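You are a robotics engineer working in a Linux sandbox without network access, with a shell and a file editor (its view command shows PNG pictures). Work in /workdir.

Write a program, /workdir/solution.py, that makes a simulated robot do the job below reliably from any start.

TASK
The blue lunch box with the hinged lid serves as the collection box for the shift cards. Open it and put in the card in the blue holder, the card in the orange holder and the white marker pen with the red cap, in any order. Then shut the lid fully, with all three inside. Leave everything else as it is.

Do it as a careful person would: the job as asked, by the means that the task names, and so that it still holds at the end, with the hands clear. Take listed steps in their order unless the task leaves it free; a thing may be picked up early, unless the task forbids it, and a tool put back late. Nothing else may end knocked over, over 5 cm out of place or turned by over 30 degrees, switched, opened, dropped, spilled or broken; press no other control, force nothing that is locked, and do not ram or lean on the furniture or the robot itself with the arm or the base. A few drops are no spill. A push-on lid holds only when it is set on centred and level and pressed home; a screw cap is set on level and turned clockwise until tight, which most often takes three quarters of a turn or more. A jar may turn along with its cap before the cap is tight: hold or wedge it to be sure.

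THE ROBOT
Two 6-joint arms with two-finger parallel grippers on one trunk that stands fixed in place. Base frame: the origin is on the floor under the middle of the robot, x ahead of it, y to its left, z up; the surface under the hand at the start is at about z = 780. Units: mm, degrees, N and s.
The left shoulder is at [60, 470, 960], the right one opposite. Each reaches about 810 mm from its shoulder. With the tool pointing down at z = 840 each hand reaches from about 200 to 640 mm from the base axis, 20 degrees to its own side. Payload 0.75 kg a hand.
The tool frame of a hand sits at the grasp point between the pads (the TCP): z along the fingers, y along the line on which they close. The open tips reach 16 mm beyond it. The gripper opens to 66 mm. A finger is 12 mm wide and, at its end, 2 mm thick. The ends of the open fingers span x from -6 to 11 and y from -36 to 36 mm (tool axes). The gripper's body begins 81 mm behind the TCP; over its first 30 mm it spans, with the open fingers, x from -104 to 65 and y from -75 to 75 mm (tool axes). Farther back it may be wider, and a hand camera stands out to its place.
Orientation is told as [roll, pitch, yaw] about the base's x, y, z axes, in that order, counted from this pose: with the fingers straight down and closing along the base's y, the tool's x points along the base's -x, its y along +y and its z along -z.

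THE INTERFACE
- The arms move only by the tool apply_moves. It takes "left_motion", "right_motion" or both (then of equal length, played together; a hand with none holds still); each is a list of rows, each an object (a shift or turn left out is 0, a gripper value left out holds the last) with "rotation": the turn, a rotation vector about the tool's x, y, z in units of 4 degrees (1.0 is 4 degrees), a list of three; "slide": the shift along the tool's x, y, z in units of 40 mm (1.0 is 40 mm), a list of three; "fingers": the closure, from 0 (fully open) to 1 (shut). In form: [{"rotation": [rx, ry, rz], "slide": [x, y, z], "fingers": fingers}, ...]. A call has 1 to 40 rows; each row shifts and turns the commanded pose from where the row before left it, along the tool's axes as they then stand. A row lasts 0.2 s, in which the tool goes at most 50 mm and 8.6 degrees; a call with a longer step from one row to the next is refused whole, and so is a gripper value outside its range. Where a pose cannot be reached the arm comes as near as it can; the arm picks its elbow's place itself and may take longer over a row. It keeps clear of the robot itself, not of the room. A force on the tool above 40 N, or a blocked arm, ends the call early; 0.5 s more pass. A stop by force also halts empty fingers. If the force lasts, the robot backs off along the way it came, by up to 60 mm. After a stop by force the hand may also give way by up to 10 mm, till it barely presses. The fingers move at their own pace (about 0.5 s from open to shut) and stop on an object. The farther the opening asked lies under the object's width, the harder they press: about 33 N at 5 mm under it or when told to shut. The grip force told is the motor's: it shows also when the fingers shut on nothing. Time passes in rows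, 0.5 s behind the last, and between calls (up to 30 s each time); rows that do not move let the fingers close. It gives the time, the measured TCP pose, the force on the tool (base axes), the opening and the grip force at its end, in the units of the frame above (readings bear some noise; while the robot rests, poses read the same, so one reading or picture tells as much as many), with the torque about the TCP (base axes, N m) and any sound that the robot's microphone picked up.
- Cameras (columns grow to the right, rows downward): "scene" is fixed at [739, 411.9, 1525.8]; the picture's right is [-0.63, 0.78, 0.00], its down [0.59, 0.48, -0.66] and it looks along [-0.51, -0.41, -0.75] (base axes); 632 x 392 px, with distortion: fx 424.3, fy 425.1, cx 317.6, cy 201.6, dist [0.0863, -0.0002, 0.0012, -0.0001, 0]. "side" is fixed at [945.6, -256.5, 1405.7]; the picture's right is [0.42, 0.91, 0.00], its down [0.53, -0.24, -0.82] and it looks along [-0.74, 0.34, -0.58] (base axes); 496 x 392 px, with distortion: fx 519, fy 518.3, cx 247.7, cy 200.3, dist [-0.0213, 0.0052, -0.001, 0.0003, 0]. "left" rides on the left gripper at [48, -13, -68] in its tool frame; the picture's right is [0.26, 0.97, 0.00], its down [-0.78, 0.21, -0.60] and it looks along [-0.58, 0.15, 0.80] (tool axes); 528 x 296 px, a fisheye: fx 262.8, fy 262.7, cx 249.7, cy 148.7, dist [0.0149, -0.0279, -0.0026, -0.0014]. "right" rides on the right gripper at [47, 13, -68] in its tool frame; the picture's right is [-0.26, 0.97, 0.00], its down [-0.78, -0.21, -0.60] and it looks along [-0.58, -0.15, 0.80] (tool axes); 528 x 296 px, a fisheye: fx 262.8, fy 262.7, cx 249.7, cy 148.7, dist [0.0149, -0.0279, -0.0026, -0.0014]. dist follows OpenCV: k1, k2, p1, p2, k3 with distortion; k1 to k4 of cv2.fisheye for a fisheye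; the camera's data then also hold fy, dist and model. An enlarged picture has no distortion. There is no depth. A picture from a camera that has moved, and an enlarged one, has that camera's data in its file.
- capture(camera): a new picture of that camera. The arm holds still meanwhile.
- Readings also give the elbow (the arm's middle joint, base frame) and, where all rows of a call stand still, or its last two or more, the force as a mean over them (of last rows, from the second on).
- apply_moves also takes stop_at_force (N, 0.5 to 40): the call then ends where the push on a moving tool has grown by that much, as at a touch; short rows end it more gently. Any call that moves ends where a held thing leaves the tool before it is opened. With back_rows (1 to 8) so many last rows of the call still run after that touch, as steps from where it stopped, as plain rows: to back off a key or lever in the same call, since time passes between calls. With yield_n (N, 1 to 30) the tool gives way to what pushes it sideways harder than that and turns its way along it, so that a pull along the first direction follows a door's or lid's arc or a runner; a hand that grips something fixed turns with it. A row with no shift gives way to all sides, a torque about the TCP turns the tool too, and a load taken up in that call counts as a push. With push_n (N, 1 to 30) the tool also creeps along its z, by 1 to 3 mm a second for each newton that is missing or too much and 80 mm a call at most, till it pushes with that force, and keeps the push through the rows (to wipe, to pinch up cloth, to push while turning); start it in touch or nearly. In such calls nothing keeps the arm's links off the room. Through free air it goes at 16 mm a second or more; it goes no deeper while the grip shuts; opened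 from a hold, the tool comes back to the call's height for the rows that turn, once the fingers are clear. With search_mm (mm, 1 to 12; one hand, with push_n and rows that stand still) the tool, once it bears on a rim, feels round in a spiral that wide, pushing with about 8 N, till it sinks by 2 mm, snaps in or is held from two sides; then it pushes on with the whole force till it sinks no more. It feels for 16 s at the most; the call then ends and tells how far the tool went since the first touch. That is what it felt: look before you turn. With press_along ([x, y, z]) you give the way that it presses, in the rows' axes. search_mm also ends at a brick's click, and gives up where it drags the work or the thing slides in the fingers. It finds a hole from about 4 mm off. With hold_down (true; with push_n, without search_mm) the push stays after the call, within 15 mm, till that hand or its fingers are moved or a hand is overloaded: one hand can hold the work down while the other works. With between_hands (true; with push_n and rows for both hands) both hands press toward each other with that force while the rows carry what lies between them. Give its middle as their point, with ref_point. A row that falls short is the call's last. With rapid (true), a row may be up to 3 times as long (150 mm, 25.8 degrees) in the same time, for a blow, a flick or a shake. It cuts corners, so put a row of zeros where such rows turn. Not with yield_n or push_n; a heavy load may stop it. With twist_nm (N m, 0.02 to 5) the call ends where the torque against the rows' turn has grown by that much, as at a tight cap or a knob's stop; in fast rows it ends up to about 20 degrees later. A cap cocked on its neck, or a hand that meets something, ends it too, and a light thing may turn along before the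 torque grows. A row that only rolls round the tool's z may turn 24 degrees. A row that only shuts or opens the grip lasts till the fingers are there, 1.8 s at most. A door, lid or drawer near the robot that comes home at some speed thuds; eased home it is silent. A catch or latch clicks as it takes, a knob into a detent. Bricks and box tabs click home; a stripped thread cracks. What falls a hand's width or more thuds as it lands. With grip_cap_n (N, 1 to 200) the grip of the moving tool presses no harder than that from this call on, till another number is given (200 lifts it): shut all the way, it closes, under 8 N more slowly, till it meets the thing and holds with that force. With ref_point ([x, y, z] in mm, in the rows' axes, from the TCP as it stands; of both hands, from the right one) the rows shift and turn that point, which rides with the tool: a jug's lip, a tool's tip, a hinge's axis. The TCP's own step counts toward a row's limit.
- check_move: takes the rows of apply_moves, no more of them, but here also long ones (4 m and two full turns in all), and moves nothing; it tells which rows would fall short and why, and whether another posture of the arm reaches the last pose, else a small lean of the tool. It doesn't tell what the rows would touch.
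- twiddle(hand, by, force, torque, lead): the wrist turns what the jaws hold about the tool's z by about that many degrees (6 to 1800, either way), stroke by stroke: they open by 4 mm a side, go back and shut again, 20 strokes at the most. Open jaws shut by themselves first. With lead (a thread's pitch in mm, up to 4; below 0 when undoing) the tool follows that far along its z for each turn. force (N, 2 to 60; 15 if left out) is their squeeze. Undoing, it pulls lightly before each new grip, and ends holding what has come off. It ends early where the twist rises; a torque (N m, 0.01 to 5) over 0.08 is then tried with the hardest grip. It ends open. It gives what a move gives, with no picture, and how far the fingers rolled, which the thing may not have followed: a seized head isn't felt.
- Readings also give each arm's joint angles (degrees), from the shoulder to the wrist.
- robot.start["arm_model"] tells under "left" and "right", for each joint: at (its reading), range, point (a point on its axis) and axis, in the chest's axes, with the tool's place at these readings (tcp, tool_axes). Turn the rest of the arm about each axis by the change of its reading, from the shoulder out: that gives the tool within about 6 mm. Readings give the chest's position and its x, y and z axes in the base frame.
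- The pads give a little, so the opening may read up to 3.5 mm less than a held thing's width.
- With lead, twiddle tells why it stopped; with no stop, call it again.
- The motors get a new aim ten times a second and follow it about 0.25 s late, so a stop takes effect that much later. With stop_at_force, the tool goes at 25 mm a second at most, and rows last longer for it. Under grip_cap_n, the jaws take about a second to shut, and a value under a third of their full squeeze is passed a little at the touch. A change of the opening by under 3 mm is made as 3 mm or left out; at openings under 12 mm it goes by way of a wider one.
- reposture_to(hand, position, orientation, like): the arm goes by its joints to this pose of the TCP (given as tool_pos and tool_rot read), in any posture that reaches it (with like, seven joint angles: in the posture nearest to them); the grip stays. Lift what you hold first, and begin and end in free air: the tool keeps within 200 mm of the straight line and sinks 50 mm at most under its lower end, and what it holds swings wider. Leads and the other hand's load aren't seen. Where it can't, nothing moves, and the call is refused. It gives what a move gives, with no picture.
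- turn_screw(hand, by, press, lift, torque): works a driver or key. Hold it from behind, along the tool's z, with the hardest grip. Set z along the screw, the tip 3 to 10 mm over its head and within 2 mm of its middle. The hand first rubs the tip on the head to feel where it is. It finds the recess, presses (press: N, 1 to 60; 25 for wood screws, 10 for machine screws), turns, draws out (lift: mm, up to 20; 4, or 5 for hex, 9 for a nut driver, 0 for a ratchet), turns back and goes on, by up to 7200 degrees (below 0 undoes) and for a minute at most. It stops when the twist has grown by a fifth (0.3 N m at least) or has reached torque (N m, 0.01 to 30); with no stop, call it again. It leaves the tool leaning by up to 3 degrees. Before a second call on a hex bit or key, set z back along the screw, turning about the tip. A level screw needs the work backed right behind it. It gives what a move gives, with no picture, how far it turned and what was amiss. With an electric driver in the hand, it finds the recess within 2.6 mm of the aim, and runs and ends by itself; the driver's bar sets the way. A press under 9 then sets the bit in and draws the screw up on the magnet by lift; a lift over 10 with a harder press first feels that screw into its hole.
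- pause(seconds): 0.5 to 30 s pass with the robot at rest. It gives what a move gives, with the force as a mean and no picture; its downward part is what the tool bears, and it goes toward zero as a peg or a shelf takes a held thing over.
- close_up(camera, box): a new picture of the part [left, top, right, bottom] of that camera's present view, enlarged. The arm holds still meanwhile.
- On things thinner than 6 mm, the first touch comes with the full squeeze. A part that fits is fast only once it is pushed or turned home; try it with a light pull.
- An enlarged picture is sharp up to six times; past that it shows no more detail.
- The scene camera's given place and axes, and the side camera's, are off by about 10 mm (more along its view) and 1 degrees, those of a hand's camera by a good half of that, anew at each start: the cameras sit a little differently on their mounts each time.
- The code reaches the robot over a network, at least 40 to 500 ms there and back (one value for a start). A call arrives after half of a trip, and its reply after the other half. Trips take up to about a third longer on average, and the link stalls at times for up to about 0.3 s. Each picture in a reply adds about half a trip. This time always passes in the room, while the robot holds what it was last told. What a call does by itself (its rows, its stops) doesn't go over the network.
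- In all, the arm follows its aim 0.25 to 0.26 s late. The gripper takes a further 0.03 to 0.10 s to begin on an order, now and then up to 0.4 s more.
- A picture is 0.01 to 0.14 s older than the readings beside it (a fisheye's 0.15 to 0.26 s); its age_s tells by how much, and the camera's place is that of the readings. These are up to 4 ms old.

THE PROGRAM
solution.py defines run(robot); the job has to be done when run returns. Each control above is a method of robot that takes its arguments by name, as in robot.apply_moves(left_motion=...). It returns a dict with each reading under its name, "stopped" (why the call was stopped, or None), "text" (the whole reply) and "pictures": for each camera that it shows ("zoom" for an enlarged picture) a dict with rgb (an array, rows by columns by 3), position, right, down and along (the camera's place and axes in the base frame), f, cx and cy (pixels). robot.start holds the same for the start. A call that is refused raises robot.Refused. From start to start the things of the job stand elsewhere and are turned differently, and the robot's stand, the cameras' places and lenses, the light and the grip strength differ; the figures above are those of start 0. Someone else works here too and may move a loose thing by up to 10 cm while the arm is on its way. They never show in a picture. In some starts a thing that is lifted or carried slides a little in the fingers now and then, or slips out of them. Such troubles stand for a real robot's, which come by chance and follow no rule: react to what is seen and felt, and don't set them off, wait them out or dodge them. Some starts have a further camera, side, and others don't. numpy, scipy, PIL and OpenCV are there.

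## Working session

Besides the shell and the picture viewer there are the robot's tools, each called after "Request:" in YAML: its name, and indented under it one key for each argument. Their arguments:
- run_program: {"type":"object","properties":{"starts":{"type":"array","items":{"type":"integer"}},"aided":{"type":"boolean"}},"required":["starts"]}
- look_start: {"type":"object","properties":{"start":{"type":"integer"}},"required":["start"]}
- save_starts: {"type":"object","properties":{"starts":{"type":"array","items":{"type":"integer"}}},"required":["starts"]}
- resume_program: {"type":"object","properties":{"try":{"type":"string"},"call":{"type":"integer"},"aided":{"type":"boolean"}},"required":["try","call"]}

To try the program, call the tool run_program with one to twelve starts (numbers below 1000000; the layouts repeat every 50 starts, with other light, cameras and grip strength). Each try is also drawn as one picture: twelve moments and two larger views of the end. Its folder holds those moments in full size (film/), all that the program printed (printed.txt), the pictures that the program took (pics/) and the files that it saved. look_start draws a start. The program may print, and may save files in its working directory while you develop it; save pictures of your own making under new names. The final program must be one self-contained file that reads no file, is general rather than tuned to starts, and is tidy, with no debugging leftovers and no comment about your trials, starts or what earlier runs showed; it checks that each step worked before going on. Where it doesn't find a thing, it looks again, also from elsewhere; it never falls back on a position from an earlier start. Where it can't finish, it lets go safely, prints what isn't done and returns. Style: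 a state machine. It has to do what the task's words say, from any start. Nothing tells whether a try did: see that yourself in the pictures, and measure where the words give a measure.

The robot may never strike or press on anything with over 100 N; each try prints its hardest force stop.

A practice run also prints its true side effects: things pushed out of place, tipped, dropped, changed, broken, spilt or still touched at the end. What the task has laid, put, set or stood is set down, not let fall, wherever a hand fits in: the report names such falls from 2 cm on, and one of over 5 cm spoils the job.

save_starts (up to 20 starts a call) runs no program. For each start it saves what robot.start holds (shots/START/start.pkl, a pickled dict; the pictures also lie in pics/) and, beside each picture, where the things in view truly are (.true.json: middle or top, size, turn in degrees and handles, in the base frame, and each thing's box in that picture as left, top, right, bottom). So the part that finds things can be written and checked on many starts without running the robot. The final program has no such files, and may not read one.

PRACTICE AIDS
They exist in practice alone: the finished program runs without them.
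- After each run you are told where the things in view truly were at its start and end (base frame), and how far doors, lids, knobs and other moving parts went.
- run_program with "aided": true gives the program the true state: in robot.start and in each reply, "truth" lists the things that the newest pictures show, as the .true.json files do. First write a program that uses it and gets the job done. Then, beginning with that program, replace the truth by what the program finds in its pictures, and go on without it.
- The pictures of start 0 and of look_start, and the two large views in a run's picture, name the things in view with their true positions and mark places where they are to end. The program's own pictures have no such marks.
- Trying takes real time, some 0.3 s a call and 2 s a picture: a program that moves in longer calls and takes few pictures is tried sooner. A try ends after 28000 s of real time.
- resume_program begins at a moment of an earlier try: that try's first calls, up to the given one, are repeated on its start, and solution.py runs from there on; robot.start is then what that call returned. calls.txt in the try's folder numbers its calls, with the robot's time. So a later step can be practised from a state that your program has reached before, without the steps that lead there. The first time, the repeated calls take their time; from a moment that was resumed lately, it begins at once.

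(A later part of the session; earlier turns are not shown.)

```bash
cd /workdir && wc -l src/*.py && cat src/p7_job.py
```

```text
  126 src/p1_geometry.py
  169 src/p2_vision.py
  252 src/p3_shapes.py
  156 src/p4_room.py
  427 src/p5_plans.py
  185 src/p6_arm.py
  562 src/p7_job.py
 1877 total


# ---------------------------------------------------------------- the job

SCAN = cuboid((330, 560), (220, 0, -220), (0,))
LIMITS = {'find_box': 3, 'recover': 14, 'search': 8, 'aim': 16, 'pick': 16, 'stow': 16, 'drag': 12, 'open_lid': 7, 'shut_lid': 6, 'press_lid': 5}


def shift_between(old, new):
    return (new - old) * [1, 1, 0]


def nearest_turn(place, reference, period):
    """The same place of a symmetric thing, with the yaw that is nearest to a reference's."""
    return np.array([place[0], place[1], reference[2] + wrap(place[2] - reference[2], period)])


def align(view, fit, place):
    """Moves a view so that the thing fitted in it comes to stand at a given place."""
    view.move(fit.tilt, view.pivot, fit.lift * Z)
    view.move(turn(2, wrap(place[2] - fit.place[2], 180)), fit.place * [1, 1, 0], shift_between(fit.place, place))


def mean_place(fits, reference, period):
    places = [nearest_turn(fit.place, reference, period) for fit in fits]
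    return np.average(places, axis=0, weights=[fit.support ** 2 + 0.01 for fit in fits])


class Job:
    """The state machine: each state is a method that does one step and returns the next state.

    find_box -> survey -> (search) -> choose -> drag | open_lid | pick | shut_lid | press_lid | finish
    pick -> set_down | stow. Every step leads back to survey, which checks what it did, and
    every setback leads to recover.
    """

    def __init__(self, robot):
        self.robot, self.scene = robot, Scene()
        self.arms = {hand: Arm(robot, hand) for hand in HANDS}
        self.cameras = {}
        self.overview = None
        self.home = self.berth = self.plan = self.error_at_box = None
        self.front = 0.0
        self.box_touched, self.latched = False, True
        self.ruled_out = {name: [] for name in ITEMS}
        self.lost, self.given_up = {}, set()
        self.counts = Counter()

    def run(self):
        state = self.find_box
        while state is not None:
            name = state.__name__
            self.counts[name] += 1
            if self.counts[name] > LIMITS.get(name, np.inf):
                print(f'Giving up: too many tries at {name}.')
                state = self.finish
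                continue
            try:
                state = state()
            except (Setback, self.robot.Refused) as setback:
                print(f'Setback in {name}: {setback}')
                state = self.recover

    # ------------------------------------------------------------ moving and looking

    def go(self, arm, position, axes):
        arm.route(plan_route(self.scene, arm, position, axes))

    def park(self, but=None):
        for hand, arm in self.arms.items():
            if hand != but and norm(arm.position - PARK[hand]) > 25:
                if self.scene.box is None:
                    arm.line(PARK[hand], DOWN, step=25)
                else:
                    self.go(arm, PARK[hand], DOWN)
                arm.grip(OPEN_WIDTH)

    def take_arm(self, hand):
        self.park(but=hand)
        return self.arms[hand]

    def capture(self, camera):
        return View(self.robot.capture(camera=camera)['pictures'][camera])

    def aligned_views(self):
        """New pictures from the fixed cameras, with the cameras' corrected places."""
        views = [self.capture(camera) for camera in self.cameras]
        for view, known in zip(views, self.cameras.values()):
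            view.position, view.axes, view.doubt = known.position, known.axes, (0.05, 0.5)
        return views

    def look_from(self, lookout):
        if lookout.cost >= HOPELESS:
            raise Setback('there is no place from which to look')
        arm = self.take_arm(lookout.hand)
        self.go(arm, lookout.position, lookout.axes)
        return arm.look()

    def lookout_over(self, points):
        """Where one of the hand cameras can see these points from high up."""
        turns = [turn(2, yaw) @ turn(1, tilt) @ DOWN for tilt in (0, -25, 25) for yaw in (0, -45, 45, -90, 90, -135, 135)]
        above = points.mean(0) * [1, 1, 0] + [-50, 0, TABLE]
        return cheapest(plan_look(self.scene, arm, points, above, turns, (180, 220), 0.9) for arm in self.arms.values())

    def find_item(self, view, name, centre, radius, yaws=None):
        """A thing's Fit, or None; a card that has left the fingers may also lie face down."""
        fits = [find(view, ITEMS[name], centre, radius, yaws)]
        if name in self.lost and name in BACKS:
            near = (centre, radius) if radius < BENCH_RADIUS else (self.lost[name], 160)
            back = find(view, BACKS[name], *near, yaws)
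            fits.append(back if back is not None and back.score * back.support > 0.35 else None)
        return best_fit(fits)

    def sight_item(self, arm, name, position, axes, heights):
        """Measures a loose thing, and the hand's own error, from near a work pose; returns the view."""
        scene, place = self.scene, self.scene.loose[name]
        view = self.look_from(plan_look(scene, arm, item_points(name, place)[0], position, axes, heights, 0.95))
        view.hide(scene.box_shape().parts(scene.box))
        fit = self.find_item(view, name, place, 35, place[2] + np.arange(-18, 19, 6))
        if fit is None or fit.support < 0.3:
            self.ruled_out[name].append(scene.loose.pop(name))
            raise Setback(f'the {name} is not where it was')
        arm.correct(view, fit.tilt, fit.lift)
        scene.loose[name] = fit.place
        return view

    def sight_box(self, arm, position, axes, heights):
        """Measures the box, and the hand's own error, from near a work pose; returns a Fit, or None if it is poor."""
        scene = self.scene
        turns = [axes] + [axes @ turn(axis, angle) for axis in (0, 1) for angle in (-20, 20)]
        rim = on_table(scene.box, rounded_ring(76, 112, 30, BOX_RIM))
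        view = self.look_from(plan_look(scene, arm, rim, position, turns, heights, 0.8))
        fit = Fit(view, scene.box_shape(), scene.box, slack=26, doubt=(12, 12, 5))
        if fit.support < 0.45 or norm(shift_between(scene.box, fit.place)) > 30 or abs(fit.place[2] - scene.box[2]) > 9:
            return None
        self.adopt(arm, view, fit)
        return fit

    def adopt(self, arm, view, fit):
        """Corrects a hand by its Fit of the box, whose yaw the fixed cameras know better."""
        yaw = turn(2, wrap(self.scene.box[2] - fit.place[2], 180))
        arm.correct(view, yaw @ fit.tilt, fit.lift)
        fit.place = (view.pivot + yaw @ (fit.place * [1, 1, 0] - view.pivot)) * [1, 1, 0] + self.scene.box * Z

    def play(self, stroke, place, bearing=0.0):
        """Plays a stroke on its thing, which stands at this place; with a bearing, it first feels for its top."""
        arm = self.arms[stroke.hand]
        positions = on_table(place, in_place(stroke.place, stroke.positions))
        axes = turn(2, place[2] - stroke.place[2]) @ stroke.axes
        arm.grip(stroke.width)
        self.go(arm, positions[0], axes[0])
        if stroke.name == 'box' and self.box_has_moved():
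            raise Setback('the box has been moved')
        arm.settle(positions[1], axes[1])
        self.box_touched |= stroke.name == 'box'
        if bearing:
            arm.touch_down(positions[2] + bearing * Z, axes[2], bearing)
        arm.line(positions[2:-1], axes[2:-1], step=5, touching=True)
        reached = arm.position - positions[-2]
        arm.line(positions[-1], axes[-1], step=6, touching=True)
        return reached

    def approach(self, stroke):
        """Sights the box from near the start of a stroke on it."""
        if stroke.cost >= HOPELESS:
            raise Setback('the box is out of reach')
        fit = self.sight_box(self.arms[stroke.hand], stroke.positions[1], stroke.axes[1], (40, 70, 100, 130))
        if fit is None:
            raise Setback('the box is not where it was')
        return fit

    # ------------------------------------------------------------ states that look

    def find_box(self):
        """Finds the box and its front, and aligns the fixed cameras by it."""
        scene, anywhere = self.scene, (BENCH, 400, np.arange(0, 180, 15), 0.55)
        self.park()
        views = {camera: self.capture(camera) for camera in self.robot.start['pictures'] if camera not in HANDS}
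        fits = {camera: fit for camera, view in views.items() if (fit := find_lunch_box(view, SHUT_BOX, *anywhere))}
        if not fits:
            views = {hand: arm.look() for hand, arm in self.arms.items()}
            fits = {hand: fit for hand, view in views.items() if (fit := find_lunch_box(view, SHUT_BOX, *anywhere))}
        if not fits:
            raise Setback('no camera shows the box')
        best = best_fit(fits.values()).place
        fits = {camera: fit for camera, fit in fits.items() if (np.abs(nearest_turn(fit.place, best, 180) - best) < (70, 70, 7)).all()}
        scene.box = mean_place(fits.values(), best, 180)
        self.front = sum(self.front_by_zoom(camera, fit) for camera, fit in fits.items() if camera not in HANDS)
        for camera, fit in fits.items():
            align(views[camera], fit, scene.box)
            views[camera].hide(SHUT_BOX.parts(scene.box))
        self.cameras = {camera: views[camera] for camera in fits if camera not in HANDS}
        scene.gauge = find_gauge([views[camera] for camera in fits])[1]

        lookout = self.lookout_over(on_table(scene.box, rounded_ring(95, 130, 30, BOX_RIM)))
        self.overview = self.look_from(lookout)
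        fit = find_lunch_box(self.overview, SHUT_BOX, scene.box, 60, scene.box[2:], 0.5)
        if fit is None:
            raise Setback('the hand camera does not show the box')
        self.front += front_evidence(fit)
        self.adopt(self.arms[lookout.hand], self.overview, fit)
        shift = shift_between(scene.box, fit.place)
        for view in self.cameras.values():
            view.move(np.eye(3), view.pivot, shift)
        scene.box, scene.gauge = scene.box + shift, scene.gauge + shift
        self.home = scene.box
        self.weigh_front(0)
        return self.survey

    def front_by_zoom(self, camera, fit):
        pixels = fit.view.project(fit.as_seen(fit.x, cuboid((-95, 95), (-130, 130), (0, BOX_TOP))))
        window = np.clip([np.nanmin(pixels, 0), np.nanmax(pixels, 0)], 0, fit.view.rgb.shape[1::-1])
        view = View(self.robot.close_up(camera=camera, box=window.astype(int).ravel().tolist())['pictures']['zoom'])
        return front_evidence(Fit(view, SHUT_BOX, nearest_turn(fit.place, self.scene.box, 180)))

    def weigh_front(self, evidence):
        """Adds evidence on which side the lip is; turns the box's frame round, and tells so, if it is the other."""
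        self.front += evidence
        wrong = self.front < 0
        if wrong:
            self.front, self.scene.box, self.berth = -self.front, self.scene.box + 180 * Z, None
        return wrong

    def survey(self):
        """With the hands out of the way, sees how the box, its lid and the loose things stand."""
        scene = self.scene
        self.park()
        views = self.aligned_views()
        if not self.track_box(views):
            views = [self.look_from(self.lookout_over(footprint('box', scene.box)[::7]))]
            if not self.track_box(views):
                raise Setback('no camera shows the box')
        for name in self.wanted():
            if not self.track_item(name, views) and name not in scene.loose:
                self.note_inside(name, views)
        scene.map_bench(views + [self.overview])
        return self.choose if set(self.wanted()) <= set(scene.loose) else self.search

    def wanted(self):
        return [name for name in ITEMS if name not in self.scene.stowed and name not in self.given_up]

    def box_fits(self, views, shape, support=0.0):
        """The box as these views show it, within reach of its last place."""
        box = self.scene.box
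        return [fit for view in views if (fit := find_lunch_box(view, shape, box, 260, box[2] + np.arange(-45, 46, 15), support))]

    def track_box(self, views):
        """Notes where the box stands and whether its lid is open; tells whether the views show that."""
        scene = self.scene
        shut, opened = self.box_fits(views, SHUT_BOX), self.box_fits(views, OPEN_BOX)
        is_open = sum(fit.score * fit.support for fit in opened) > sum(fit.score * fit.support for fit in shut)
        fits = opened if is_open else shut
        support = max((fit.support for fit in fits), default=0)
        if support < 0.4:
            return False
        scene.lid_open = is_open
        self.note_box(mean_place([fit for fit in fits if fit.support > 0.7 * support], scene.box, 360 if is_open else 180))
        self.latched &= not is_open and support > 0.65
        return True

    def box_has_moved(self):
        """Whether the fixed cameras, past the hand, show the box at another place; if so, that place is noted."""
        scene, views = self.scene, self.aligned_views()
        fits = (Fit(view, scene.box_shape(), scene.box, slack=8, doubt=(8, 8, 3)) for view in views)
        if any(fit.support > 0.5 and norm(fit.x[:2]) < 12 for fit in fits):
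            return False
        fit = best_fit(self.box_fits(views, scene.box_shape(), 0.42 if scene.lid_open else 0.6))
        return fit is not None and self.note_box(nearest_turn(fit.place, scene.box, 360))

    def note_box(self, place):
        """Takes over the box's place and tells whether it is a new one."""
        shift = shift_between(self.scene.box, place)
        moved = norm(shift) > 15
        if moved:
            self.berth = None
            if not self.box_touched:
                self.home = self.home + shift
        self.scene.box, self.box_touched = place, False
        return moved

    def track_item(self, name, views):
        """Looks for a thing near its last place or, if it has none, all over the bench."""
        scene, fits = self.scene, []
        for view in map(copy.copy, views):
            view.seen = view.seen.copy()
            view.hide(scene.box_shape().parts(scene.box))
            for other, place in scene.loose.items():
                if other != name:
                    view.hide(ITEMS[other].parts(place))
            centre, radius = (scene.loose[name], 130) if name in scene.loose else (BENCH, BENCH_RADIUS)
            fit = self.find_item(view, name, centre, radius)
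            if fit is not None and sum(norm(shift_between(place, fit.place)) < 25 for place in self.ruled_out[name]) < 2:
                fits.append(fit)
        if fits:
            scene.loose[name] = best_fit(fits).place
        return bool(fits)

    def search(self):
        """Looks with a hand camera for a thing that the fixed cameras don't show."""
        scene = self.scene
        name = next(name for name in self.wanted() if name not in scene.loose)
        areas = [on_table(centre, rounded_ring(110, 130, 60, 0)) for centre in SCAN]
        if scene.lid_open:
            areas.insert(0, on_table(scene.box, cuboid((-45, 0, 45), (-80, -40, 0, 40, 80), (BOX_FLOOR,))))
        for area in areas:
            lookout = self.lookout_over(area)
            if lookout.cost < HOPELESS:
                views = [self.look_from(lookout)]
                if self.track_item(name, views) or self.note_inside(name, views):
                    return self.survey
        self.ruled_out[name].clear()
        self.counts['not found', name] += 1
        if self.counts['not found', name] > 1:
            self.given_up.add(name)
        return self.survey

    def note_inside(self, name, views):
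        """Whether a view shows a thing in the open box; if so, it counts as stowed."""
        scene, shapes = self.scene, [(ITEMS[name], 0.43)]
        if name in self.lost and name in BACKS:
            shapes.append((BACKS_IN_BOX[name], 0.7))
        for view in map(copy.copy, views if scene.lid_open else []):
            view.move(np.eye(3), view.pivot, -(BOX_FLOOR + 3) * Z)
            for shape, least in shapes:
                score, place = search(view, shape, scene.box, 85, surround='anything')
                if score > least and within(scene.box, HALF['box'] - 15, on_table(place, np.zeros(3))):
                    scene.stowed[name] = in_place(scene.box, on_table(place, np.zeros(3)))
                    return True
        return False

    # ------------------------------------------------------------ the state that decides

    def choose(self):
        scene = self.scene
        if not self.wanted():
            if scene.lid_open:
                return self.shut_lid
            if not self.latched:
                return self.press_lid
            if norm(shift_between(scene.box, self.home)) > 28:
                return self.slide_box(self.home)
            return self.finish
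        if scene.lid_open:
            self.berth = scene.box
        elif self.berth is None:
            self.berth = plan_berth(scene)
        plans = [self.plan_item(scene, name) for name in self.wanted()]
        if scene.lid_open:
            self.plan = next((plan for plan in plans if plan.cost < FEASIBLE), cheapest(plans))
            if self.plan.cost > FEASIBLE and self.counts['shut_lid'] < 2:
                shut = copy.copy(scene)
                shut.lid_open = False
                if self.plan.cost > 2 * FEASIBLE or self.plan_item(shut, self.plan.name).cost < self.plan.cost - 2:
                    return self.shut_lid
            if self.plan.cost >= HOPELESS:
                print(f'The {self.plan.name} is out of reach.')
                self.given_up.add(self.plan.name)
                return self.choose
        else:
            moves = [plan for plan in plans if isinstance(plan, Stroke) or not plan.into_box]
            if not moves:
                return self.slide_box(self.berth) if norm(shift_between(scene.box, self.berth)) > 18 else self.open_lid
            self.plan = cheapest(moves)
        if isinstance(self.plan, Stroke):
            return self.drag
        return self.aim if self.plan.into_box else self.pick

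    def plan_item(self, scene, name):
        """Straight into the box if that is easy; else by way of a better spot."""
        loading = scene.loading(self.berth)
        plan = plan_fetch(loading, name)
        if plan.cost > (EASY if self.counts['moved', name] < 3 else 2 * FEASIBLE):
            relay = plan_relay(scene, loading, name)
            if relay.cost + 0.7 < plan.cost:
                plan = relay
            if plan.cost > 2 and HANDLING[name] is CARD:
                drag = plan_card_drag(scene, loading, name)
                if drag.cost + 0.7 < plan.cost:
                    plan = drag
        return plan

    def slide_box(self, place):
        spots = cuboid((0,), (0,), (BOX_TOP,))
        self.plan = plan_fingertips(self.scene, 'box', spots, shift_between(self.scene.box, place), DRAG_DEPTH, 0)
        return self.drag

    # ------------------------------------------------------------ states that act

    def drag(self):
        """Slides a card or the shut box under the fingertips."""
        stroke = self.plan
        if stroke.name == 'box':
            self.play(stroke, self.approach(stroke).place, DRAG_DEPTH)
        else:
            self.sight_item(self.arms[stroke.hand], stroke.name, stroke.positions[1], stroke.axes[1], (40, 70))
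            self.play(stroke, self.scene.loose[stroke.name], DRAG_DEPTH)
        self.counts['moved', stroke.name] += 1
        return self.survey

    def open_lid(self):
        stroke = plan_lid(self.scene, self.scene.box, (Opening, Hooking))
        fit = self.approach(stroke)
        if self.weigh_front(front_evidence(fit)):
            return self.survey
        self.play(stroke, fit.place)
        self.berth = None
        return self.survey

    def aim(self):
        """Measures the open box from where the hand will come, while the hand is still empty."""
        arm = self.arms[self.plan.hand]
        position, axes = grip_pose(self.plan.name, self.plan.spot, BOX_FLOOR, self.plan.grip)
        fit = self.sight_box(arm, position, axes, (80, 110, 140))
        if fit is None and self.box_has_moved():
            return self.survey
        self.error_at_box = arm.twist, arm.lift, 0 if fit is None else fit.place - self.scene.box
        return self.pick

    def pick(self):
        """Measures a thing from close by, twice, and takes it up."""
        scene, name = self.scene, self.plan.name
        arm, handling = self.arms[self.plan.hand], HANDLING[name]
        for heights in ((90, 120), (45, 60)):
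            position, axes = grip_pose(name, self.plan.place, 0, self.plan.grip)
            view = self.sight_item(arm, name, position, axes, heights)
            loading = scene.loading(self.berth)
            if self.plan.into_box:
                plan = plan_fetch(loading, name, [arm.hand], view)
            else:
                plan = plan_relay(scene, loading, name, [arm.hand], view)
            if plan.cost >= HOPELESS:
                raise Setback(f'the {name} is out of reach')
            self.plan = plan
        position, axes = grip_pose(name, self.plan.place, 0, self.plan.grip)
        arm.grip(handling.opening)
        arm.line(position + 40 * Z, axes)
        arm.settle(position + (SIZE[name][2] + 10) * Z, axes)
        early = abs(axes[2, 1]) * (handling.opening - SIZE[name][1]) / 2
        arm.touch_down(position + early * Z, axes, early + handling.press)
        arm.load = (item_points(name, scene.loose.pop(name))[0] - position) @ axes
        arm.grip(0)
        self.check_grip(arm)
        arm.line(position + CARRY_HEIGHT * Z, axes, step=8, touching=True)
        self.check_grip(arm)
        return self.stow if self.plan.into_box else self.set_down

    def holds(self, arm):
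        return arm.load is not None and abs(arm.width - SIZE[self.plan.name][1] + 1) < 5

    def check_grip(self, arm):
        if not self.holds(arm):
            raise Setback(f'the {self.plan.name} is not in the fingers')

    def carry(self, arm, positions, axes, costs=0):
        """Carries the held thing, low and level if possible, to the best of these poses; returns its number."""
        cost, goal, track, turns = plan_transport(self.scene, arm, positions, axes, costs)
        if cost < np.min(costs) + FEASIBLE:
            arm.line(track[::2], turns[::2], step=28)
        else:
            goal = np.argmin(costs)
            self.go(arm, positions[goal], axes[goal])
        self.check_grip(arm)
        return goal

    def lay(self, arm, place, level):
        """Brings the held thing over a place, lowers it onto what lies at that level, lets go and rises again."""
        name = self.plan.name
        position, axes = grip_pose(name, place, level, self.plan.grip)
        above = position * [1, 1, 0] + arm.position * Z
        arm.line([above, above, position + 2 * Z], axes, step=(22, 22, 7), touching=True)
        self.check_grip(arm)
        if arm.position[2] > position[2] + 15:
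            raise Setback(f'the {name} came down on something')
        arm.grip(min(HANDLING[name].opening, SIZE[name][1] + 14))
        arm.load = None
        arm.line(position + 70 * Z, axes, touching=True)
        arm.grip(OPEN_WIDTH)

    def set_down(self):
        name, arm = self.plan.name, self.arms[self.plan.hand]
        positions, axes = grip_poses(name, self.plan.spot, self.plan.grip, CARRY_HEIGHT)
        self.carry(arm, positions[0], axes[0])
        self.lay(arm, self.plan.spot, 0)
        self.scene.loose[name] = self.plan.spot
        self.counts['moved', name] += 1
        return self.survey

    def stow(self):
        """Takes the held thing to the box, close over the rim and down to the floor, and looks whether it is there."""
        scene, name, arm = self.scene, self.plan.name, self.arms[self.plan.hand]
        arm.twist, arm.lift, offset = self.error_at_box
        costs, gates, axes, places, levels = plan_crossings(scene.loading(scene.box + offset), arm, name, self.plan.grip)
        best = self.carry(arm, gates - (CROSSING_HEIGHT - CARRY_HEIGHT) * Z, axes, costs)
        arm.settle(gates[best], axes[best])
        if self.box_has_moved():
            return self.stow
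        self.box_touched = True
        self.lay(arm, places[best], levels[best])
        points = item_points(name, places[best], levels[best])[0]
        self.note_inside(name, [self.look_from(plan_look(scene, arm, points, arm.position, axes[best], (5, 30), 1))])
        return self.survey

    def shut_lid(self):
        stroke = plan_lid(self.scene, self.scene.box, (Shutting,))
        place = self.approach(stroke).place
        self.arms[stroke.hand].clicked = False
        self.play(stroke, place)
        self.latched, self.berth = self.arms[stroke.hand].clicked, None
        return self.survey

    def press_lid(self):
        """Presses the lid home near its lip."""
        spots = cuboid((48, 25), (0, -45, 45), (BOX_TOP,))
        depth = 10 + 3 * self.counts['press_lid']
        stroke = plan_fingertips(self.scene, 'box', spots, np.zeros(3), depth, norm(spots - spots[0]) / 100)
        reached = self.play(stroke, self.approach(stroke).place)
        self.latched = self.arms[stroke.hand].clicked or -8 < reached[2] - depth < 3
        return self.survey

    # ------------------------------------------------------------ states that end a step or the job

    def back_off(self, arm):
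        """Draws a hand back from whatever it may touch; an empty hand then opens."""
        arm.read(self.robot.pause(seconds=0.5))
        if self.holds(arm):
            arm.grip(0)
        if arm.load is not None and not self.holds(arm):
            arm.load, self.lost[self.plan.name] = None, arm.position
            arm.grip(min(arm.width + 16, OPEN_WIDTH))
        rise = TABLE + (110 if arm.load is None else 75) - arm.position[2]
        if rise > 0:
            arm.line(arm.position + rise * unit(Z - arm.axes[:, 2]), touching=True)

    def recover(self):
        for arm in self.arms.values():
            self.back_off(arm)
            if arm.load is not None:
                self.counts['carry', self.counts['pick']] += 1
                if self.counts['carry', self.counts['pick']] > 2:
                    self.plan = self.plan._replace(spot=self.plan.place, into_box=False)
                return self.stow if self.plan.into_box else self.set_down
        return self.find_box if self.home is None else self.survey

    def finish(self):
        """Lays down what a hand still holds, clears the hands and tells what isn't done."""
        try:
            for arm in self.arms.values():
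                self.back_off(arm)
                if arm.load is not None:
                    self.plan = self.plan._replace(spot=self.plan.place)
                    self.set_down()
            self.park()
        except (Setback, self.robot.Refused) as setback:
            print(f'The hands could not be parked: {setback}')
        undone = [f'the {name} is not in the box' for name in ITEMS if name not in self.scene.stowed]
        if not self.latched:
            undone.append('the lid is not shut')
        print('Not done: ' + '; '.join(undone) + '.' if undone else 'Done: both cards and the pen are in the shut box.')


def run(robot):
    Job(robot).run()
```

```bash
cd /workdir && cat src/p5_plans.py
```

```text
# ---------------------------------------------------------------- planning

EASY, FEASIBLE = 0.8, 3.0
CARRY_HEIGHT, CROSSING_HEIGHT = 44.0, BOX_RIM + 11

# A grip is (tilt about the closing axis, shift along the thing, roll about its length).
Handling = namedtuple('Handling', 'opening press grips')
CARD = Handling(OPEN_WIDTH, 2.5, cuboid(np.arange(-30, 31, 10), (-22, 0, 22), (0,)))
PEN = Handling(35.0, 0.8, cuboid(np.arange(-45, 46, 15), (0,), np.arange(-30, 31, 10)))
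HANDLING = {'blue card': CARD, 'orange card': CARD, 'pen': PEN}

# How to take a thing from its place to a spot, which is either in the box or on the bench.
Fetch = namedtuple('Fetch', 'cost name hand place grip spot into_box')
# A run of tool poses, planned for the thing `name` at `place`; the second one is the last in free air.
Stroke = namedtuple('Stroke', 'cost name hand place width positions axes')
Lookout = namedtuple('Lookout', 'cost hand position axes')


def cheapest(plans):
    return min(plans, key=lambda plan: plan.cost)


def argmin(costs):
    return np.unravel_index(costs.argmin(), costs.shape)


def flips(place):
    return place + np.array([[0, 0, 0], [0, 0, 180]])


def grip_poses(name, places, grips, level=0.0):
    """Tool poses, by place and grip, with the lowest fingertip corner at a level over the bench."""
    places, grips = np.reshape(places, (-1, 1, 3)), np.reshape(grips, (-1, 3))
    heading = turn(2, places[..., 2])
    axes = heading @ (turn(0, grips[:, 2]) @ turn(1, grips[:, 0]) @ DOWN)
    tips = cuboid((-5.1, 5.1), np.array([-0.5, 0.5]) * SIZE[name][1], (0,))
    rise = -(tips @ axes[..., 2, :, None]).min((-1, -2)) + np.reshape(level, (-1, 1))
    middle = places * [1, 1, 0] + TABLE * Z + heading[..., 0] * grips[:, 1:2]
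    return middle + rise[..., None] * Z - axes @ TIP, axes


def grip_pose(name, place, level, grip):
    position, axes = grip_poses(name, place, grip, level)
    return position[0, 0], axes[0, 0]


def item_points(name, places, level=0.0):
    length, width, height = SIZE[name]
    corners = cuboid(np.linspace(-length / 2, length / 2, 5), (-width / 2, width / 2), (0, height))
    places = np.reshape(places, (-1, 1, 3))
    return corners @ turn(2, -places[:, 0, 2]) + places * [1, 1, 0] + (TABLE + np.reshape(level, (-1, 1, 1))) * Z


def bench_costs(hand, name, places, grips, blocks):
    """The cost, by place and grip, of taking a thing from the bench or of setting it down there."""
    position, axes = grip_poses(name, places, grips)
    fingers = finger_points(HANDLING[name].opening)
    costs = np.max([pose_cost(hand, position + height * Z, axes, blocks, fingers) for height in (0, 30, 60)], axis=0)
    return costs + np.square(grips / [70, 70, 45]).sum(1)


def landing_costs(name, places, grips, view):
    """The cost, by place and grip, of what lies where the open fingers come down."""
    position, axes = grip_poses(name, places, grips)
    spots = cuboid((-5, 4, 13), np.outer((1, -1), HANDLING[name].opening / 2 + np.array([1, 6, 11])).ravel(), (16,))
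    points = (position[..., None, :] + spots @ np.swapaxes(axes, -1, -2)) * [1, 1, 0] + (TABLE + 4) * Z
    return 1.5 * (view.shows('white', points) + view.shows('red', points)).mean(-1)


def box_costs(scene, hand, name, grips):
    """Places in the open box, the level of what lies there, and the cost by place and grip."""
    inner = cuboid((-10, 0, 8, 16, 24), (-45, -22, 0, 22, 45), np.arange(0, 360, 15))
    places = np.column_stack([on_table(scene.box, inner * [1, 1, 0])[:, :2], inner[:, 2] + scene.box[2]])
    walls = wall_block(scene.box)
    fit = walls.cost(item_points(name, places, BOX_FLOOR))
    inner, places, fit = inner[fit < 1], places[fit < 1], fit[fit < 1]
    levels = np.full(len(places), BOX_FLOOR)
    for other, place in scene.stowed.items():
        levels += SIZE[other][2] * (norm(inner[:, :2] - place[:2]) < 78)
    position, axes = grip_poses(name, places, grips, levels)
    blocks = scene.fixtures(hand) + [walls, lid_block(scene.box, LID_OPEN)]
    fingers = finger_points(min(HANDLING[name].opening, SIZE[name][1] + 14))
    costs = np.max([pose_cost(hand, position + height * Z, axes, blocks, fingers) for height in (0, 60)], axis=0)
    return places, levels, costs + (fit + 0.01 * (levels - BOX_FLOOR))[:, None]


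def free_spots(scene, loading, name):
    """Places on the bench for a thing that are clear of all else, now and while the box is loaded."""
    spots = cuboid(np.arange(240, 660, 30), np.arange(-240, 360, 30), np.arange(0, 360, 30))
    obstacles = cKDTree(np.vstack([scene.obstacles([name]), footprint('box', loading.box)]))
    gaps, _ = obstacles.query(item_points(name, spots)[:, ::2], distance_upper_bound=30)
    return spots[gaps.min(1) > 28]


def pick_costs(scene, hand, name, view):
    """The cost of taking a loose thing, by flip and grip; a close view also favours its hand's present turn."""
    places, grips = flips(scene.loose[name]), HANDLING[name].grips
    costs = bench_costs(hand, name, places, grips, scene.blocks(hand))
    if view is not None:
        _, axes = grip_poses(name, places, grips)
        change = norm(to_rotvec((axes @ view.tool_axes.T).reshape(-1, 3, 3))).reshape(costs.shape)
        costs += landing_costs(name, places, grips, view) + np.minimum(change / 50, 0.5)
    return costs


def swing_cost(first, second):
    """The cost of a long way between two sets of joint angles."""
    return np.maximum(np.abs(first - second).sum(-1) - 120, 0) / 450


def plan_fetch(loading, name, hands=HANDS, view=None):
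    """The best way to take a loose thing straight into the open box."""
    plans, grips, places = [Fetch(HOPELESS, name, *[None] * 5)], HANDLING[name].grips, flips(loading.loose[name])
    for hand in hands:
        picks = pick_costs(loading, hand, name, view)
        usable = np.argsort(picks.min(0))[:25]
        if picks.min() < HOPELESS:
            spots, levels, costs = box_costs(loading, hand, name, grips[usable])
            first, second = (inverse(hand, *grip_poses(name, where, grips[usable])) for where in (places, spots))
            costs = picks[:, None, usable] + costs + swing_cost(first[:, None], second)
            flip, spot, grip = argmin(costs)
            plans.append(Fetch(costs.min(), name, hand, places[flip], grips[usable[grip]], spots[spot], True))
    return cheapest(plans)


def onward_costs(loading, name, places):
    """The cost of taking a thing from each of these places into the open box."""
    grips = HANDLING[name].grips
    grips = grips[~grips[:, 1:].any(1)]
    both = np.vstack([places, places + [0, 0, 180]])
    costs = [bench_costs(hand, name, both, grips, loading.blocks(hand)) + box_costs(loading, hand, name, grips)[2].min(0)
             for hand in HANDS]
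    return np.min(costs, axis=(0, 2)).reshape(2, -1).min(0)


def plan_relay(scene, loading, name, hands=HANDS, view=None):
    """The best way to move a loose thing to a spot from which it can go into the box."""
    plans, grips, places = [Fetch(HOPELESS, name, *[None] * 5)], HANDLING[name].grips, flips(scene.loose[name])
    spots = free_spots(scene, loading, name)
    if len(spots):
        onward = onward_costs(loading, name, spots) + norm(spots[:, :2] - places[0, :2]) / 2000 + 0.5 * scene.fall_cost(spots)
        best = np.argsort(onward)[:400]
        spots, onward = spots[best], onward[best]
        for hand in hands:
            picks = pick_costs(scene, hand, name, view)
            usable = np.argsort(picks.min(0))[:12]
            first, second = (inverse(hand, *grip_poses(name, where, grips[usable])) for where in (places, spots))
            costs = bench_costs(hand, name, spots, grips[usable], scene.blocks(hand)) + onward[:, None]
            costs = picks[:, None, usable] + costs + swing_cost(first[:, None], second)
            flip, spot, grip = argmin(costs)
            plans.append(Fetch(costs.min(), name, hand, places[flip], grips[usable[grip]], spots[spot], False))
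    return cheapest(plans)


def plan_transport(scene, arm, positions, axes, costs):
    """A level way over bare bench to one of these poses: its cost, the number of that pose, and the way's poses."""
    start = arm.position * [1, 1, 0] + positions * Z
    asides = np.vstack([np.zeros(3)] + [turn(2, np.arange(0, 360, 45)) @ X * length for length in (60, 130, 210)])
    start, via, end = np.broadcast_arrays(start[:, None], (start + positions)[:, None] / 2 + asides, positions[:, None])
    tracks = np.concatenate([np.linspace(start, via, 9, axis=2), np.linspace(via, end, 9, axis=2)[:, :, 1:]], axis=2)
    spins = to_rotvec(axes @ arm.axes.T)[:, 2:]
    spins = np.hstack([spins, spins - np.copysign(360, spins)])
    turns = turn(2, spins[..., None] * np.linspace(-1, 0, 17)) @ axes[:, None, None]
    poses = tracks[:, :, None], turns[:, None]
    steps = pose_cost(arm.hand, *poses, scene.blocks(arm.hand), arm.points(), margin=3) + scene.fall_cost(poses[0])
    jumps = np.abs(np.diff(inverse(arm.hand, *poses), axis=3)).max((3, 4))
    lengths = norm(np.diff(tracks, axis=2)).sum(-1)[..., None] + np.abs(spins)[:, None]
    totals = 0.5 * steps.max(-1) + steps.mean(-1) + penalty(jumps, 20, 40) + lengths / 700 + np.reshape(costs, (-1, 1, 1))
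    goal, aside, spin = argmin(totals)
    return totals.min(), goal, tracks[goal, aside], turns[goal, spin]


def plan_crossings(scene, arm, name, grip):
    """The best ways over the rim: their costs, the gates beside the box where they start, their places and levels."""
    places, levels, costs = box_costs(scene, arm.hand, name, grip[None])
    costs = costs[:, 0] + swing_cost(arm.joints, inverse(arm.hand, *grip_poses(name, places, grip))[:, 0])
    best = np.argsort(costs)[:80]
    places, levels, costs = places[best], levels[best], costs[best]
    ways, reach = turn(2, scene.box[2] + np.arange(-90, 91, 45)) @ X, np.arange(20, 300, 10)
    corners = item_points(name, places)[:, None, None] + reach[:, None, None] * ways[:, None, None]
    lengths = reach[within(scene.box, HALF['box'] + 14, corners).any(-1).sum(-1)]
    positions, axes = grip_poses(name, places, grip, CROSSING_HEIGHT)
    gates = positions + lengths[..., None] * ways
    blocks = scene.fixtures(arm.hand) + [lid_block(scene.box, LID_OPEN)]
    steps = pose_cost(arm.hand, np.linspace(gates, positions, 4), axes, blocks, arm.points())
    costs = costs[:, None] + steps.max(0) + scene.fall_cost(gates) + lengths / 120 + norm(gates - arm.position) / 700
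    order = np.argsort(costs, axis=0)[:4]
    row, way = order.ravel(), np.tile(np.arange(len(ways)), len(order))
    return costs[row, way], gates[row, way], axes[row, 0], places[row], levels[row]


# Where a finger can bear on the lid, in tool axes: a point at the tip, the way back from it, and the normal.
FLANKS = [((9.3, 0, 16), (0.198, 0, -1), (1, 0, 0.198)), ((-0.9, 0, 16), (-0.331, 0, -1), (-1, 0, 0.331))]
PADS = [((4.2, 33 * side, 16), (0, 0.083 * side, -1), (0, -side, -0.083)) for side in (1, -1)]
PAD_EDGES = [((flank[0][0], *pad[0][1:]), (flank[1][0], *pad[1][1:]), 0.77 * unit(np.array(flank[2])) + 0.64 * np.array(pad[2]))
             for flank in FLANKS for pad in PADS]
SKEWS = np.arange(-60, 61, 10)


def lip_poses(box, face, angles, slopes, skews, alongs, overlaps, gaps):
    """Tool poses that lay a face of a finger under the lip of the turning lid; the arguments broadcast.

    The face rises by its slope away from the hinge and lies a gap from the lip's axis. The finger
    leans along the lip by its skew, and its tip lies an overlap below the lip.
    """
    def frame(normal, back):
        return np.stack(np.broadcast_arrays(normal, back, np.cross(normal, back)), -1)

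    tip, back, normal = np.array(face, float)
    up, inward = turn(1, -slopes) @ X, turn(1, -slopes) @ Z
    skews, alongs, overlaps, gaps = (np.asarray(values)[..., None] for values in (np.radians(skews), alongs, overlaps, gaps))
    rise = np.cos(skews) * up + np.sin(skews) * Y
    axes = frame(inward, rise) @ frame(unit(normal), unit(back)).T
    lip = HINGE + turn(1, -angles) @ (LIP - HINGE) + alongs * Y
    return on_table(box, lip - gaps * inward - overlaps * rise / np.cos(skews) - axes @ tip), turn(2, box[2]) @ axes


def blend(starts, ends, shares):
    """Slopes and skews along strokes."""
    return [starts[:, [column]] + (ends - starts)[:, [column]] * shares for column in (0, 1)]


class Opening:
    """The shut fingers lift the lid by its lip, on a sloping flank, until it falls open.

    A start is (slope, skew, place along the lip); an end is (slope, skew, the lid's last angle).
    """
    faces, width, first_steps = FLANKS, 0.0, 6
    starts = cuboid((70,), SKEWS, (-18, 0, 18))
    ends = cuboid((35, 50, 70, 95), SKEWS, (88,))

    @staticmethod
    def poses(box, face, starts, ends):
        angles = np.array([0, 0, 0, 0, 5, 12, 20, 30, 40, 50, 60, 70, 80, 88, 88.0])
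        overlaps = np.array([-25, 12] + [20] * 12 + [-10])
        gaps = LIP_RADIUS + np.array([25, 20, 8] + [-5] * 11 + [15])
        slopes, skews = blend(starts, ends, ramp(angles, 15, 75))
        return angles, *lip_poses(box, face, angles, slopes, skews, starts[:, 2:], overlaps, gaps)

    @staticmethod
    def preference(starts, ends):
        return (starts[:, 1] / 100) ** 2 + np.abs(starts[:, 2]) / 200 + norm((ends - starts)[:, :2]) / 250

    @staticmethod
    def idle_parts(face):
        return PALM


class Hooking(Opening):
    """The same with the edge of one open finger, which reaches round to a lip that faces away."""
    faces, width = PAD_EDGES, OPEN_WIDTH
    starts = cuboid((72,), np.arange(-60, 61, 5), (-20, 0, 20))

    @staticmethod
    def preference(starts, ends):
        return 0.2 + Opening.preference(starts, ends)

    @staticmethod
    def idle_parts(face):
        fingers = finger_points(OPEN_WIDTH)
        return np.vstack([PALM, fingers[fingers[:, 1] * face[0][1] < 0]])


class Shutting(Opening):
    """The open fingers stand astride the lid's edge: the rear one tips it over, the front one lets it down."""
    faces, width, first_steps = PADS, OPEN_WIDTH, 3
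    starts = cuboid((45, 55, 70, 85, 100, 115), SKEWS[1:-1], (-66, -33, 0, 33, 66))
    ends = np.array([(slope, skew, last) for slope, last in ((55, 6), (70, 15), (85, 28), (100, 42)) for skew in SKEWS[1:-1]])

    @staticmethod
    def poses(box, face, starts, ends):
        pushing = np.tile([105, 105, 105, 96, 87, 78, 70.0], (len(starts), 1))
        angles = np.hstack([pushing, np.linspace(50, ends[:, 2], 5, axis=1), ends[:, 2:]])
        slopes, skews = blend(starts, ends, ramp(angles, 80, 45))
        edge = turn(1, slopes - angles) @ ([66.5, 0, 63.5] - LIP)
        overlaps, gaps = 26 - edge[..., 0], OPEN_WIDTH + 4 - np.maximum(edge[..., 2], LIP_RADIUS)
        overlaps[:, :2] -= [66, 11]
        gaps[:, :2] -= 4 + np.minimum(slopes[:, :2] / 3, 23)
        overlaps[:, 7:], gaps[:, 7:] = [24, 22, 19, 16, 14, -22], LIP_RADIUS + np.array([0, 0, 0, 0, 0, 16])
        return angles, *lip_poses(box, face, angles, slopes, skews, starts[:, 2:], overlaps, gaps)

    @staticmethod
    def preference(starts, ends):
        steep = (np.maximum(75 - starts[:, 0], 0) / 45) ** 2
        return steep + (starts[:, 1] / 90) ** 2 + np.abs(starts[:, 2]) / 400 + norm((ends - starts)[:, :2]) / 250 + ends[:, 2] / 50


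def stroke_costs(scene, box, hand, kind, face, starts, ends, steps):
    """The cost and the poses of some strokes at the lid, over their first steps."""
    angles, positions, axes = kind.poses(box, face, starts, ends)
    angles, positions, axes = np.broadcast_to(angles, positions.shape[:2])[:, :steps], positions[:, :steps], axes[:, :steps]
    costs = pose_cost(hand, positions, axes, scene.fixtures(hand), finger_points(kind.width))
    idle = positions[..., None, :] + kind.idle_parts(face) @ np.swapaxes(axes, -1, -2)
    by_shut_lid = on_table(box, (in_place(box, idle) - HINGE) @ turn(1, -angles) + HINGE)
    costs += body_block(box).cost(idle) + lid_block(box, 0, (15, 3)).cost(by_shut_lid)
    return costs.max(-1) + kind.preference(starts, ends), positions, axes


def plan_lid(scene, box, kinds):
    """The best stroke of these kinds at the lid: the best starts are tried with every end."""
    plans = [Stroke(HOPELESS, 'box', None, box, None, None, None)]
    for hand, kind in itertools.product(HANDS, kinds):
        for face in kind.faces:
            costs = stroke_costs(scene, box, hand, kind, face, kind.starts, kind.starts * [1, 1, 0], kind.first_steps)[0]
            if costs.min() < cheapest(plans).cost:
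                best = kind.starts[np.argsort(costs)[:8]]
                starts, ends = np.repeat(best, len(kind.ends), axis=0), np.tile(kind.ends, (len(best), 1))
                costs, positions, axes = stroke_costs(scene, box, hand, kind, face, starts, ends, None)
                best = costs.argmin()
                plans.append(Stroke(costs[best], 'box', hand, box, kind.width, positions[best], axes[best]))
    return cheapest(plans)


DRAG_DEPTH, DRAG_LOSS = 7.0, 11.0


def plan_fingertips(scene, name, spots, shifts, depth, costs):
    """The best stroke that presses the shut fingertips on a spot of a thing and draws it along by a shift.

    Spots, shifts and their costs broadcast.
    """
    place, fingers = (scene.box, NO_POINTS) if name == 'box' else (scene.loose[name], finger_points(0))
    shifts = shifts * (1 + DRAG_LOSS / np.maximum(norm(shifts), 1))[..., None]
    heights, shares = np.array([45, 14, -depth, -depth, 45]), np.array([0, 0, 0, 1, 1])
    tracks = on_table(place, spots)[..., None, :] + np.outer(heights, Z) + shares[:, None] * shifts[..., None, :]
    slopes = [(18, 18), (32, 32), (32, 10), (40, 40), (40, 15)]
    turns = [(0, 0, 0)] + [(heading, *slope) for heading in range(0, 360, 30) for slope in slopes]
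    heading, first, last, spin = np.array([(*option, spin) for option in turns for spin in range(0, 360, 45)]).T[..., None]
    axes = turn(2, heading) @ turn(1, first + shares * (last - first)) @ turn(2, spin) @ DOWN
    positions = tracks.reshape(-1, 1, 5, 3) - (axes @ TIP - 5 * np.abs(axes[..., 2, :1]) * Z)
    plans = []
    for hand in HANDS:
        totals = pose_cost(hand, positions, axes, scene.blocks(hand), fingers).max(-1)
        totals += ((first / 70) ** 2 + (first - last) / 100).T + np.reshape(costs, (-1, 1))
        track, lean = argmin(totals)
        plans.append(Stroke(totals[track, lean], name, hand, place, 0.0, positions[track, lean], axes[lean]))
    return cheapest(plans)


def clear_shifts(name, place, obstacles, lengths):
    """Those shifts of a thing that meet none of the obstacles."""
    shifts = np.vstack([turn(2, np.arange(0, 360, 22.5)) @ X * length for length in lengths])
    near = obstacles[within(place, HALF[name] + max(lengths) + 10, obstacles) & ~within(place, HALF[name] + 6, obstacles)]
    hits = within(place, HALF[name] + 6, near - np.linspace(0.25 * shifts, shifts, 4)[:, :, None])
    return shifts[~hits.any((0, 2))]


def plan_card_drag(scene, loading, name):
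    """The best way to slide a card to where it can be gripped, or else nearer to an arm."""
    shifts = clear_shifts(name, scene.loose[name], scene.obstacles([name]), (35, 70, 105, 140))
    if not len(shifts):
        return Stroke(HOPELESS, name, None, None, None, None, None)
    places = scene.loose[name] + shifts
    both = np.vstack([places, places + [0, 0, 180]])
    picks = np.min([bench_costs(hand, name, both, CARD.grips, scene.blocks(hand)) for hand in HANDS], axis=(0, 2))
    reach = np.min([norm((places - shoulder(hand))[:, :2]) for hand in HANDS], axis=0)
    nearer = 4 + np.maximum(reach - 520, 0) / 60
    costs = np.min([onward_costs(loading, name, places), picks.reshape(2, -1).min(0) + 1, nearer], axis=0) + norm(shifts) / 400
    best = np.argsort(costs)[:12]
    spots = SIZE[name][2] * Z + 11 * unit(shifts[best]) @ turn(2, scene.loose[name][2])
    return plan_fingertips(scene, name, spots, shifts[best], DRAG_DEPTH, costs[best])


def plan_berth(scene):
    """Where the box should stand to be loaded: where it is, unless the work is much easier nearby."""
    def lid_cost(box):
        opening = plan_lid(scene, box, (Opening, Hooking)).cost
        return opening if opening >= HOPELESS else opening + plan_lid(scene, box, (Shutting,)).cost

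    def pen_cost(box):
        """Unlike a card, the pen can't be slid away from the box's wall."""
        if 'pen' not in scene.loose:
            return 0
        now, later = (min(pick_costs(state, hand, 'pen', None).min() for hand in HANDS) for state in (scene, scene.loading(box)))
        return np.clip(min(now, later) - 2, 0, 8)

    best, berth = lid_cost(scene.box) + pen_cost(scene.box), scene.box
    for shift in clear_shifts('box', scene.box, scene.covered, (28, 50, 75, 100, 125)):
        box = scene.box + shift
        crowded = sum(within(box, HALF['box'] + 35, footprint(*loose)).any() for loose in scene.loose.items())
        effort = 1.5 + norm(shift) / 150 + 0.3 * crowded + pen_cost(box)
        if effort < best and (cost := effort + lid_cost(box)) < best:
            best, berth = cost, box
    return berth


def plan_look(scene, arm, points, position, turns, heights, share):
    """A pose over a work position from which the hand camera shows a share of these points.

    `turns` are the tool axes to choose from, the first of them being preferred.
    """
    offsets = cuboid(np.arange(-120, 121, 20), np.arange(-120, 121, 20), heights)
    positions, turns = (position + offsets)[:, None], np.reshape(turns, (-1, 3, 3))
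    camera = arm.unobstructed()
    seen = sample(camera.seen, camera.project((points - positions[..., None, :]) @ turns))
    if scene.lid_open:
        seen *= ~lid_block(scene.box, LID_OPEN).hides((positions + turns @ camera.position)[..., None, :], points)
    costs = 8 * np.maximum(share - seen.mean(-1), 0) ** 2 + norm(offsets)[:, None] / 300 + norm(to_rotvec(turns @ turns[0].T)) / 80
    costs += pose_cost(arm.hand, positions, turns, scene.blocks(arm.hand), arm.points(), margin=6)
    row, column = argmin(costs)
    return Lookout(costs[row, column], arm.hand, positions[row, 0], turns[column])


def plan_route(scene, arm, position, axes):
    """Joint angles at the corners of a clear and low route from the arm's present pose to another."""
    hand = arm.hand
    ends, turns = np.array([arm.position, position]), np.array([arm.axes, axes])
    asides = np.vstack([np.zeros(3)] + [turn(2, np.arange(0, 360, 45)) @ X * length for length in (70, 150)])
    vias = np.repeat(ends[None, None] + asides[:, None, None], 8, axis=1)
    levels = np.concatenate([[0], ends[:, 2].max() + np.array([0, 25, 55, 90, 130, 175, 225])])
    vias[..., 2] = np.maximum(vias[..., 2], levels[:, None])
    vias = vias.reshape(-1, 2, 3)
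    first, last = inverse(hand, ends, turns)
    corners = np.stack(np.broadcast_arrays(first, *np.swapaxes(inverse(hand, vias, turns), 0, 1), last), 1)
    joints = np.concatenate([np.linspace(corners[:, leg], corners[:, leg + 1], count, axis=1)
                             for leg, count in enumerate((6, 20, 6))], 1)
    positions, turns = forward(hand, joints)[:2]
    blocks = (scene.blocks(hand) if scene.box is not None else scene.fixtures(hand))
    blocks.append(Block((0, 0, 0), (0, 1500), (-900, 900), (-50, CLUTTER - 12), (12, 0)))
    costs = pose_cost(hand, positions, turns, blocks, arm.points(), margin=12)
    if arm.load is not None:
        costs += scene.fall_cost(positions)
    lengths = norm(np.diff(positions, axis=1))
    height = positions[..., 2].max(1) / (1000 if arm.load is None else 150)
    return corners[np.argmin(costs.max(1) + 3 * costs.mean(1) + lengths.sum(1) / 2000 + height)]
```

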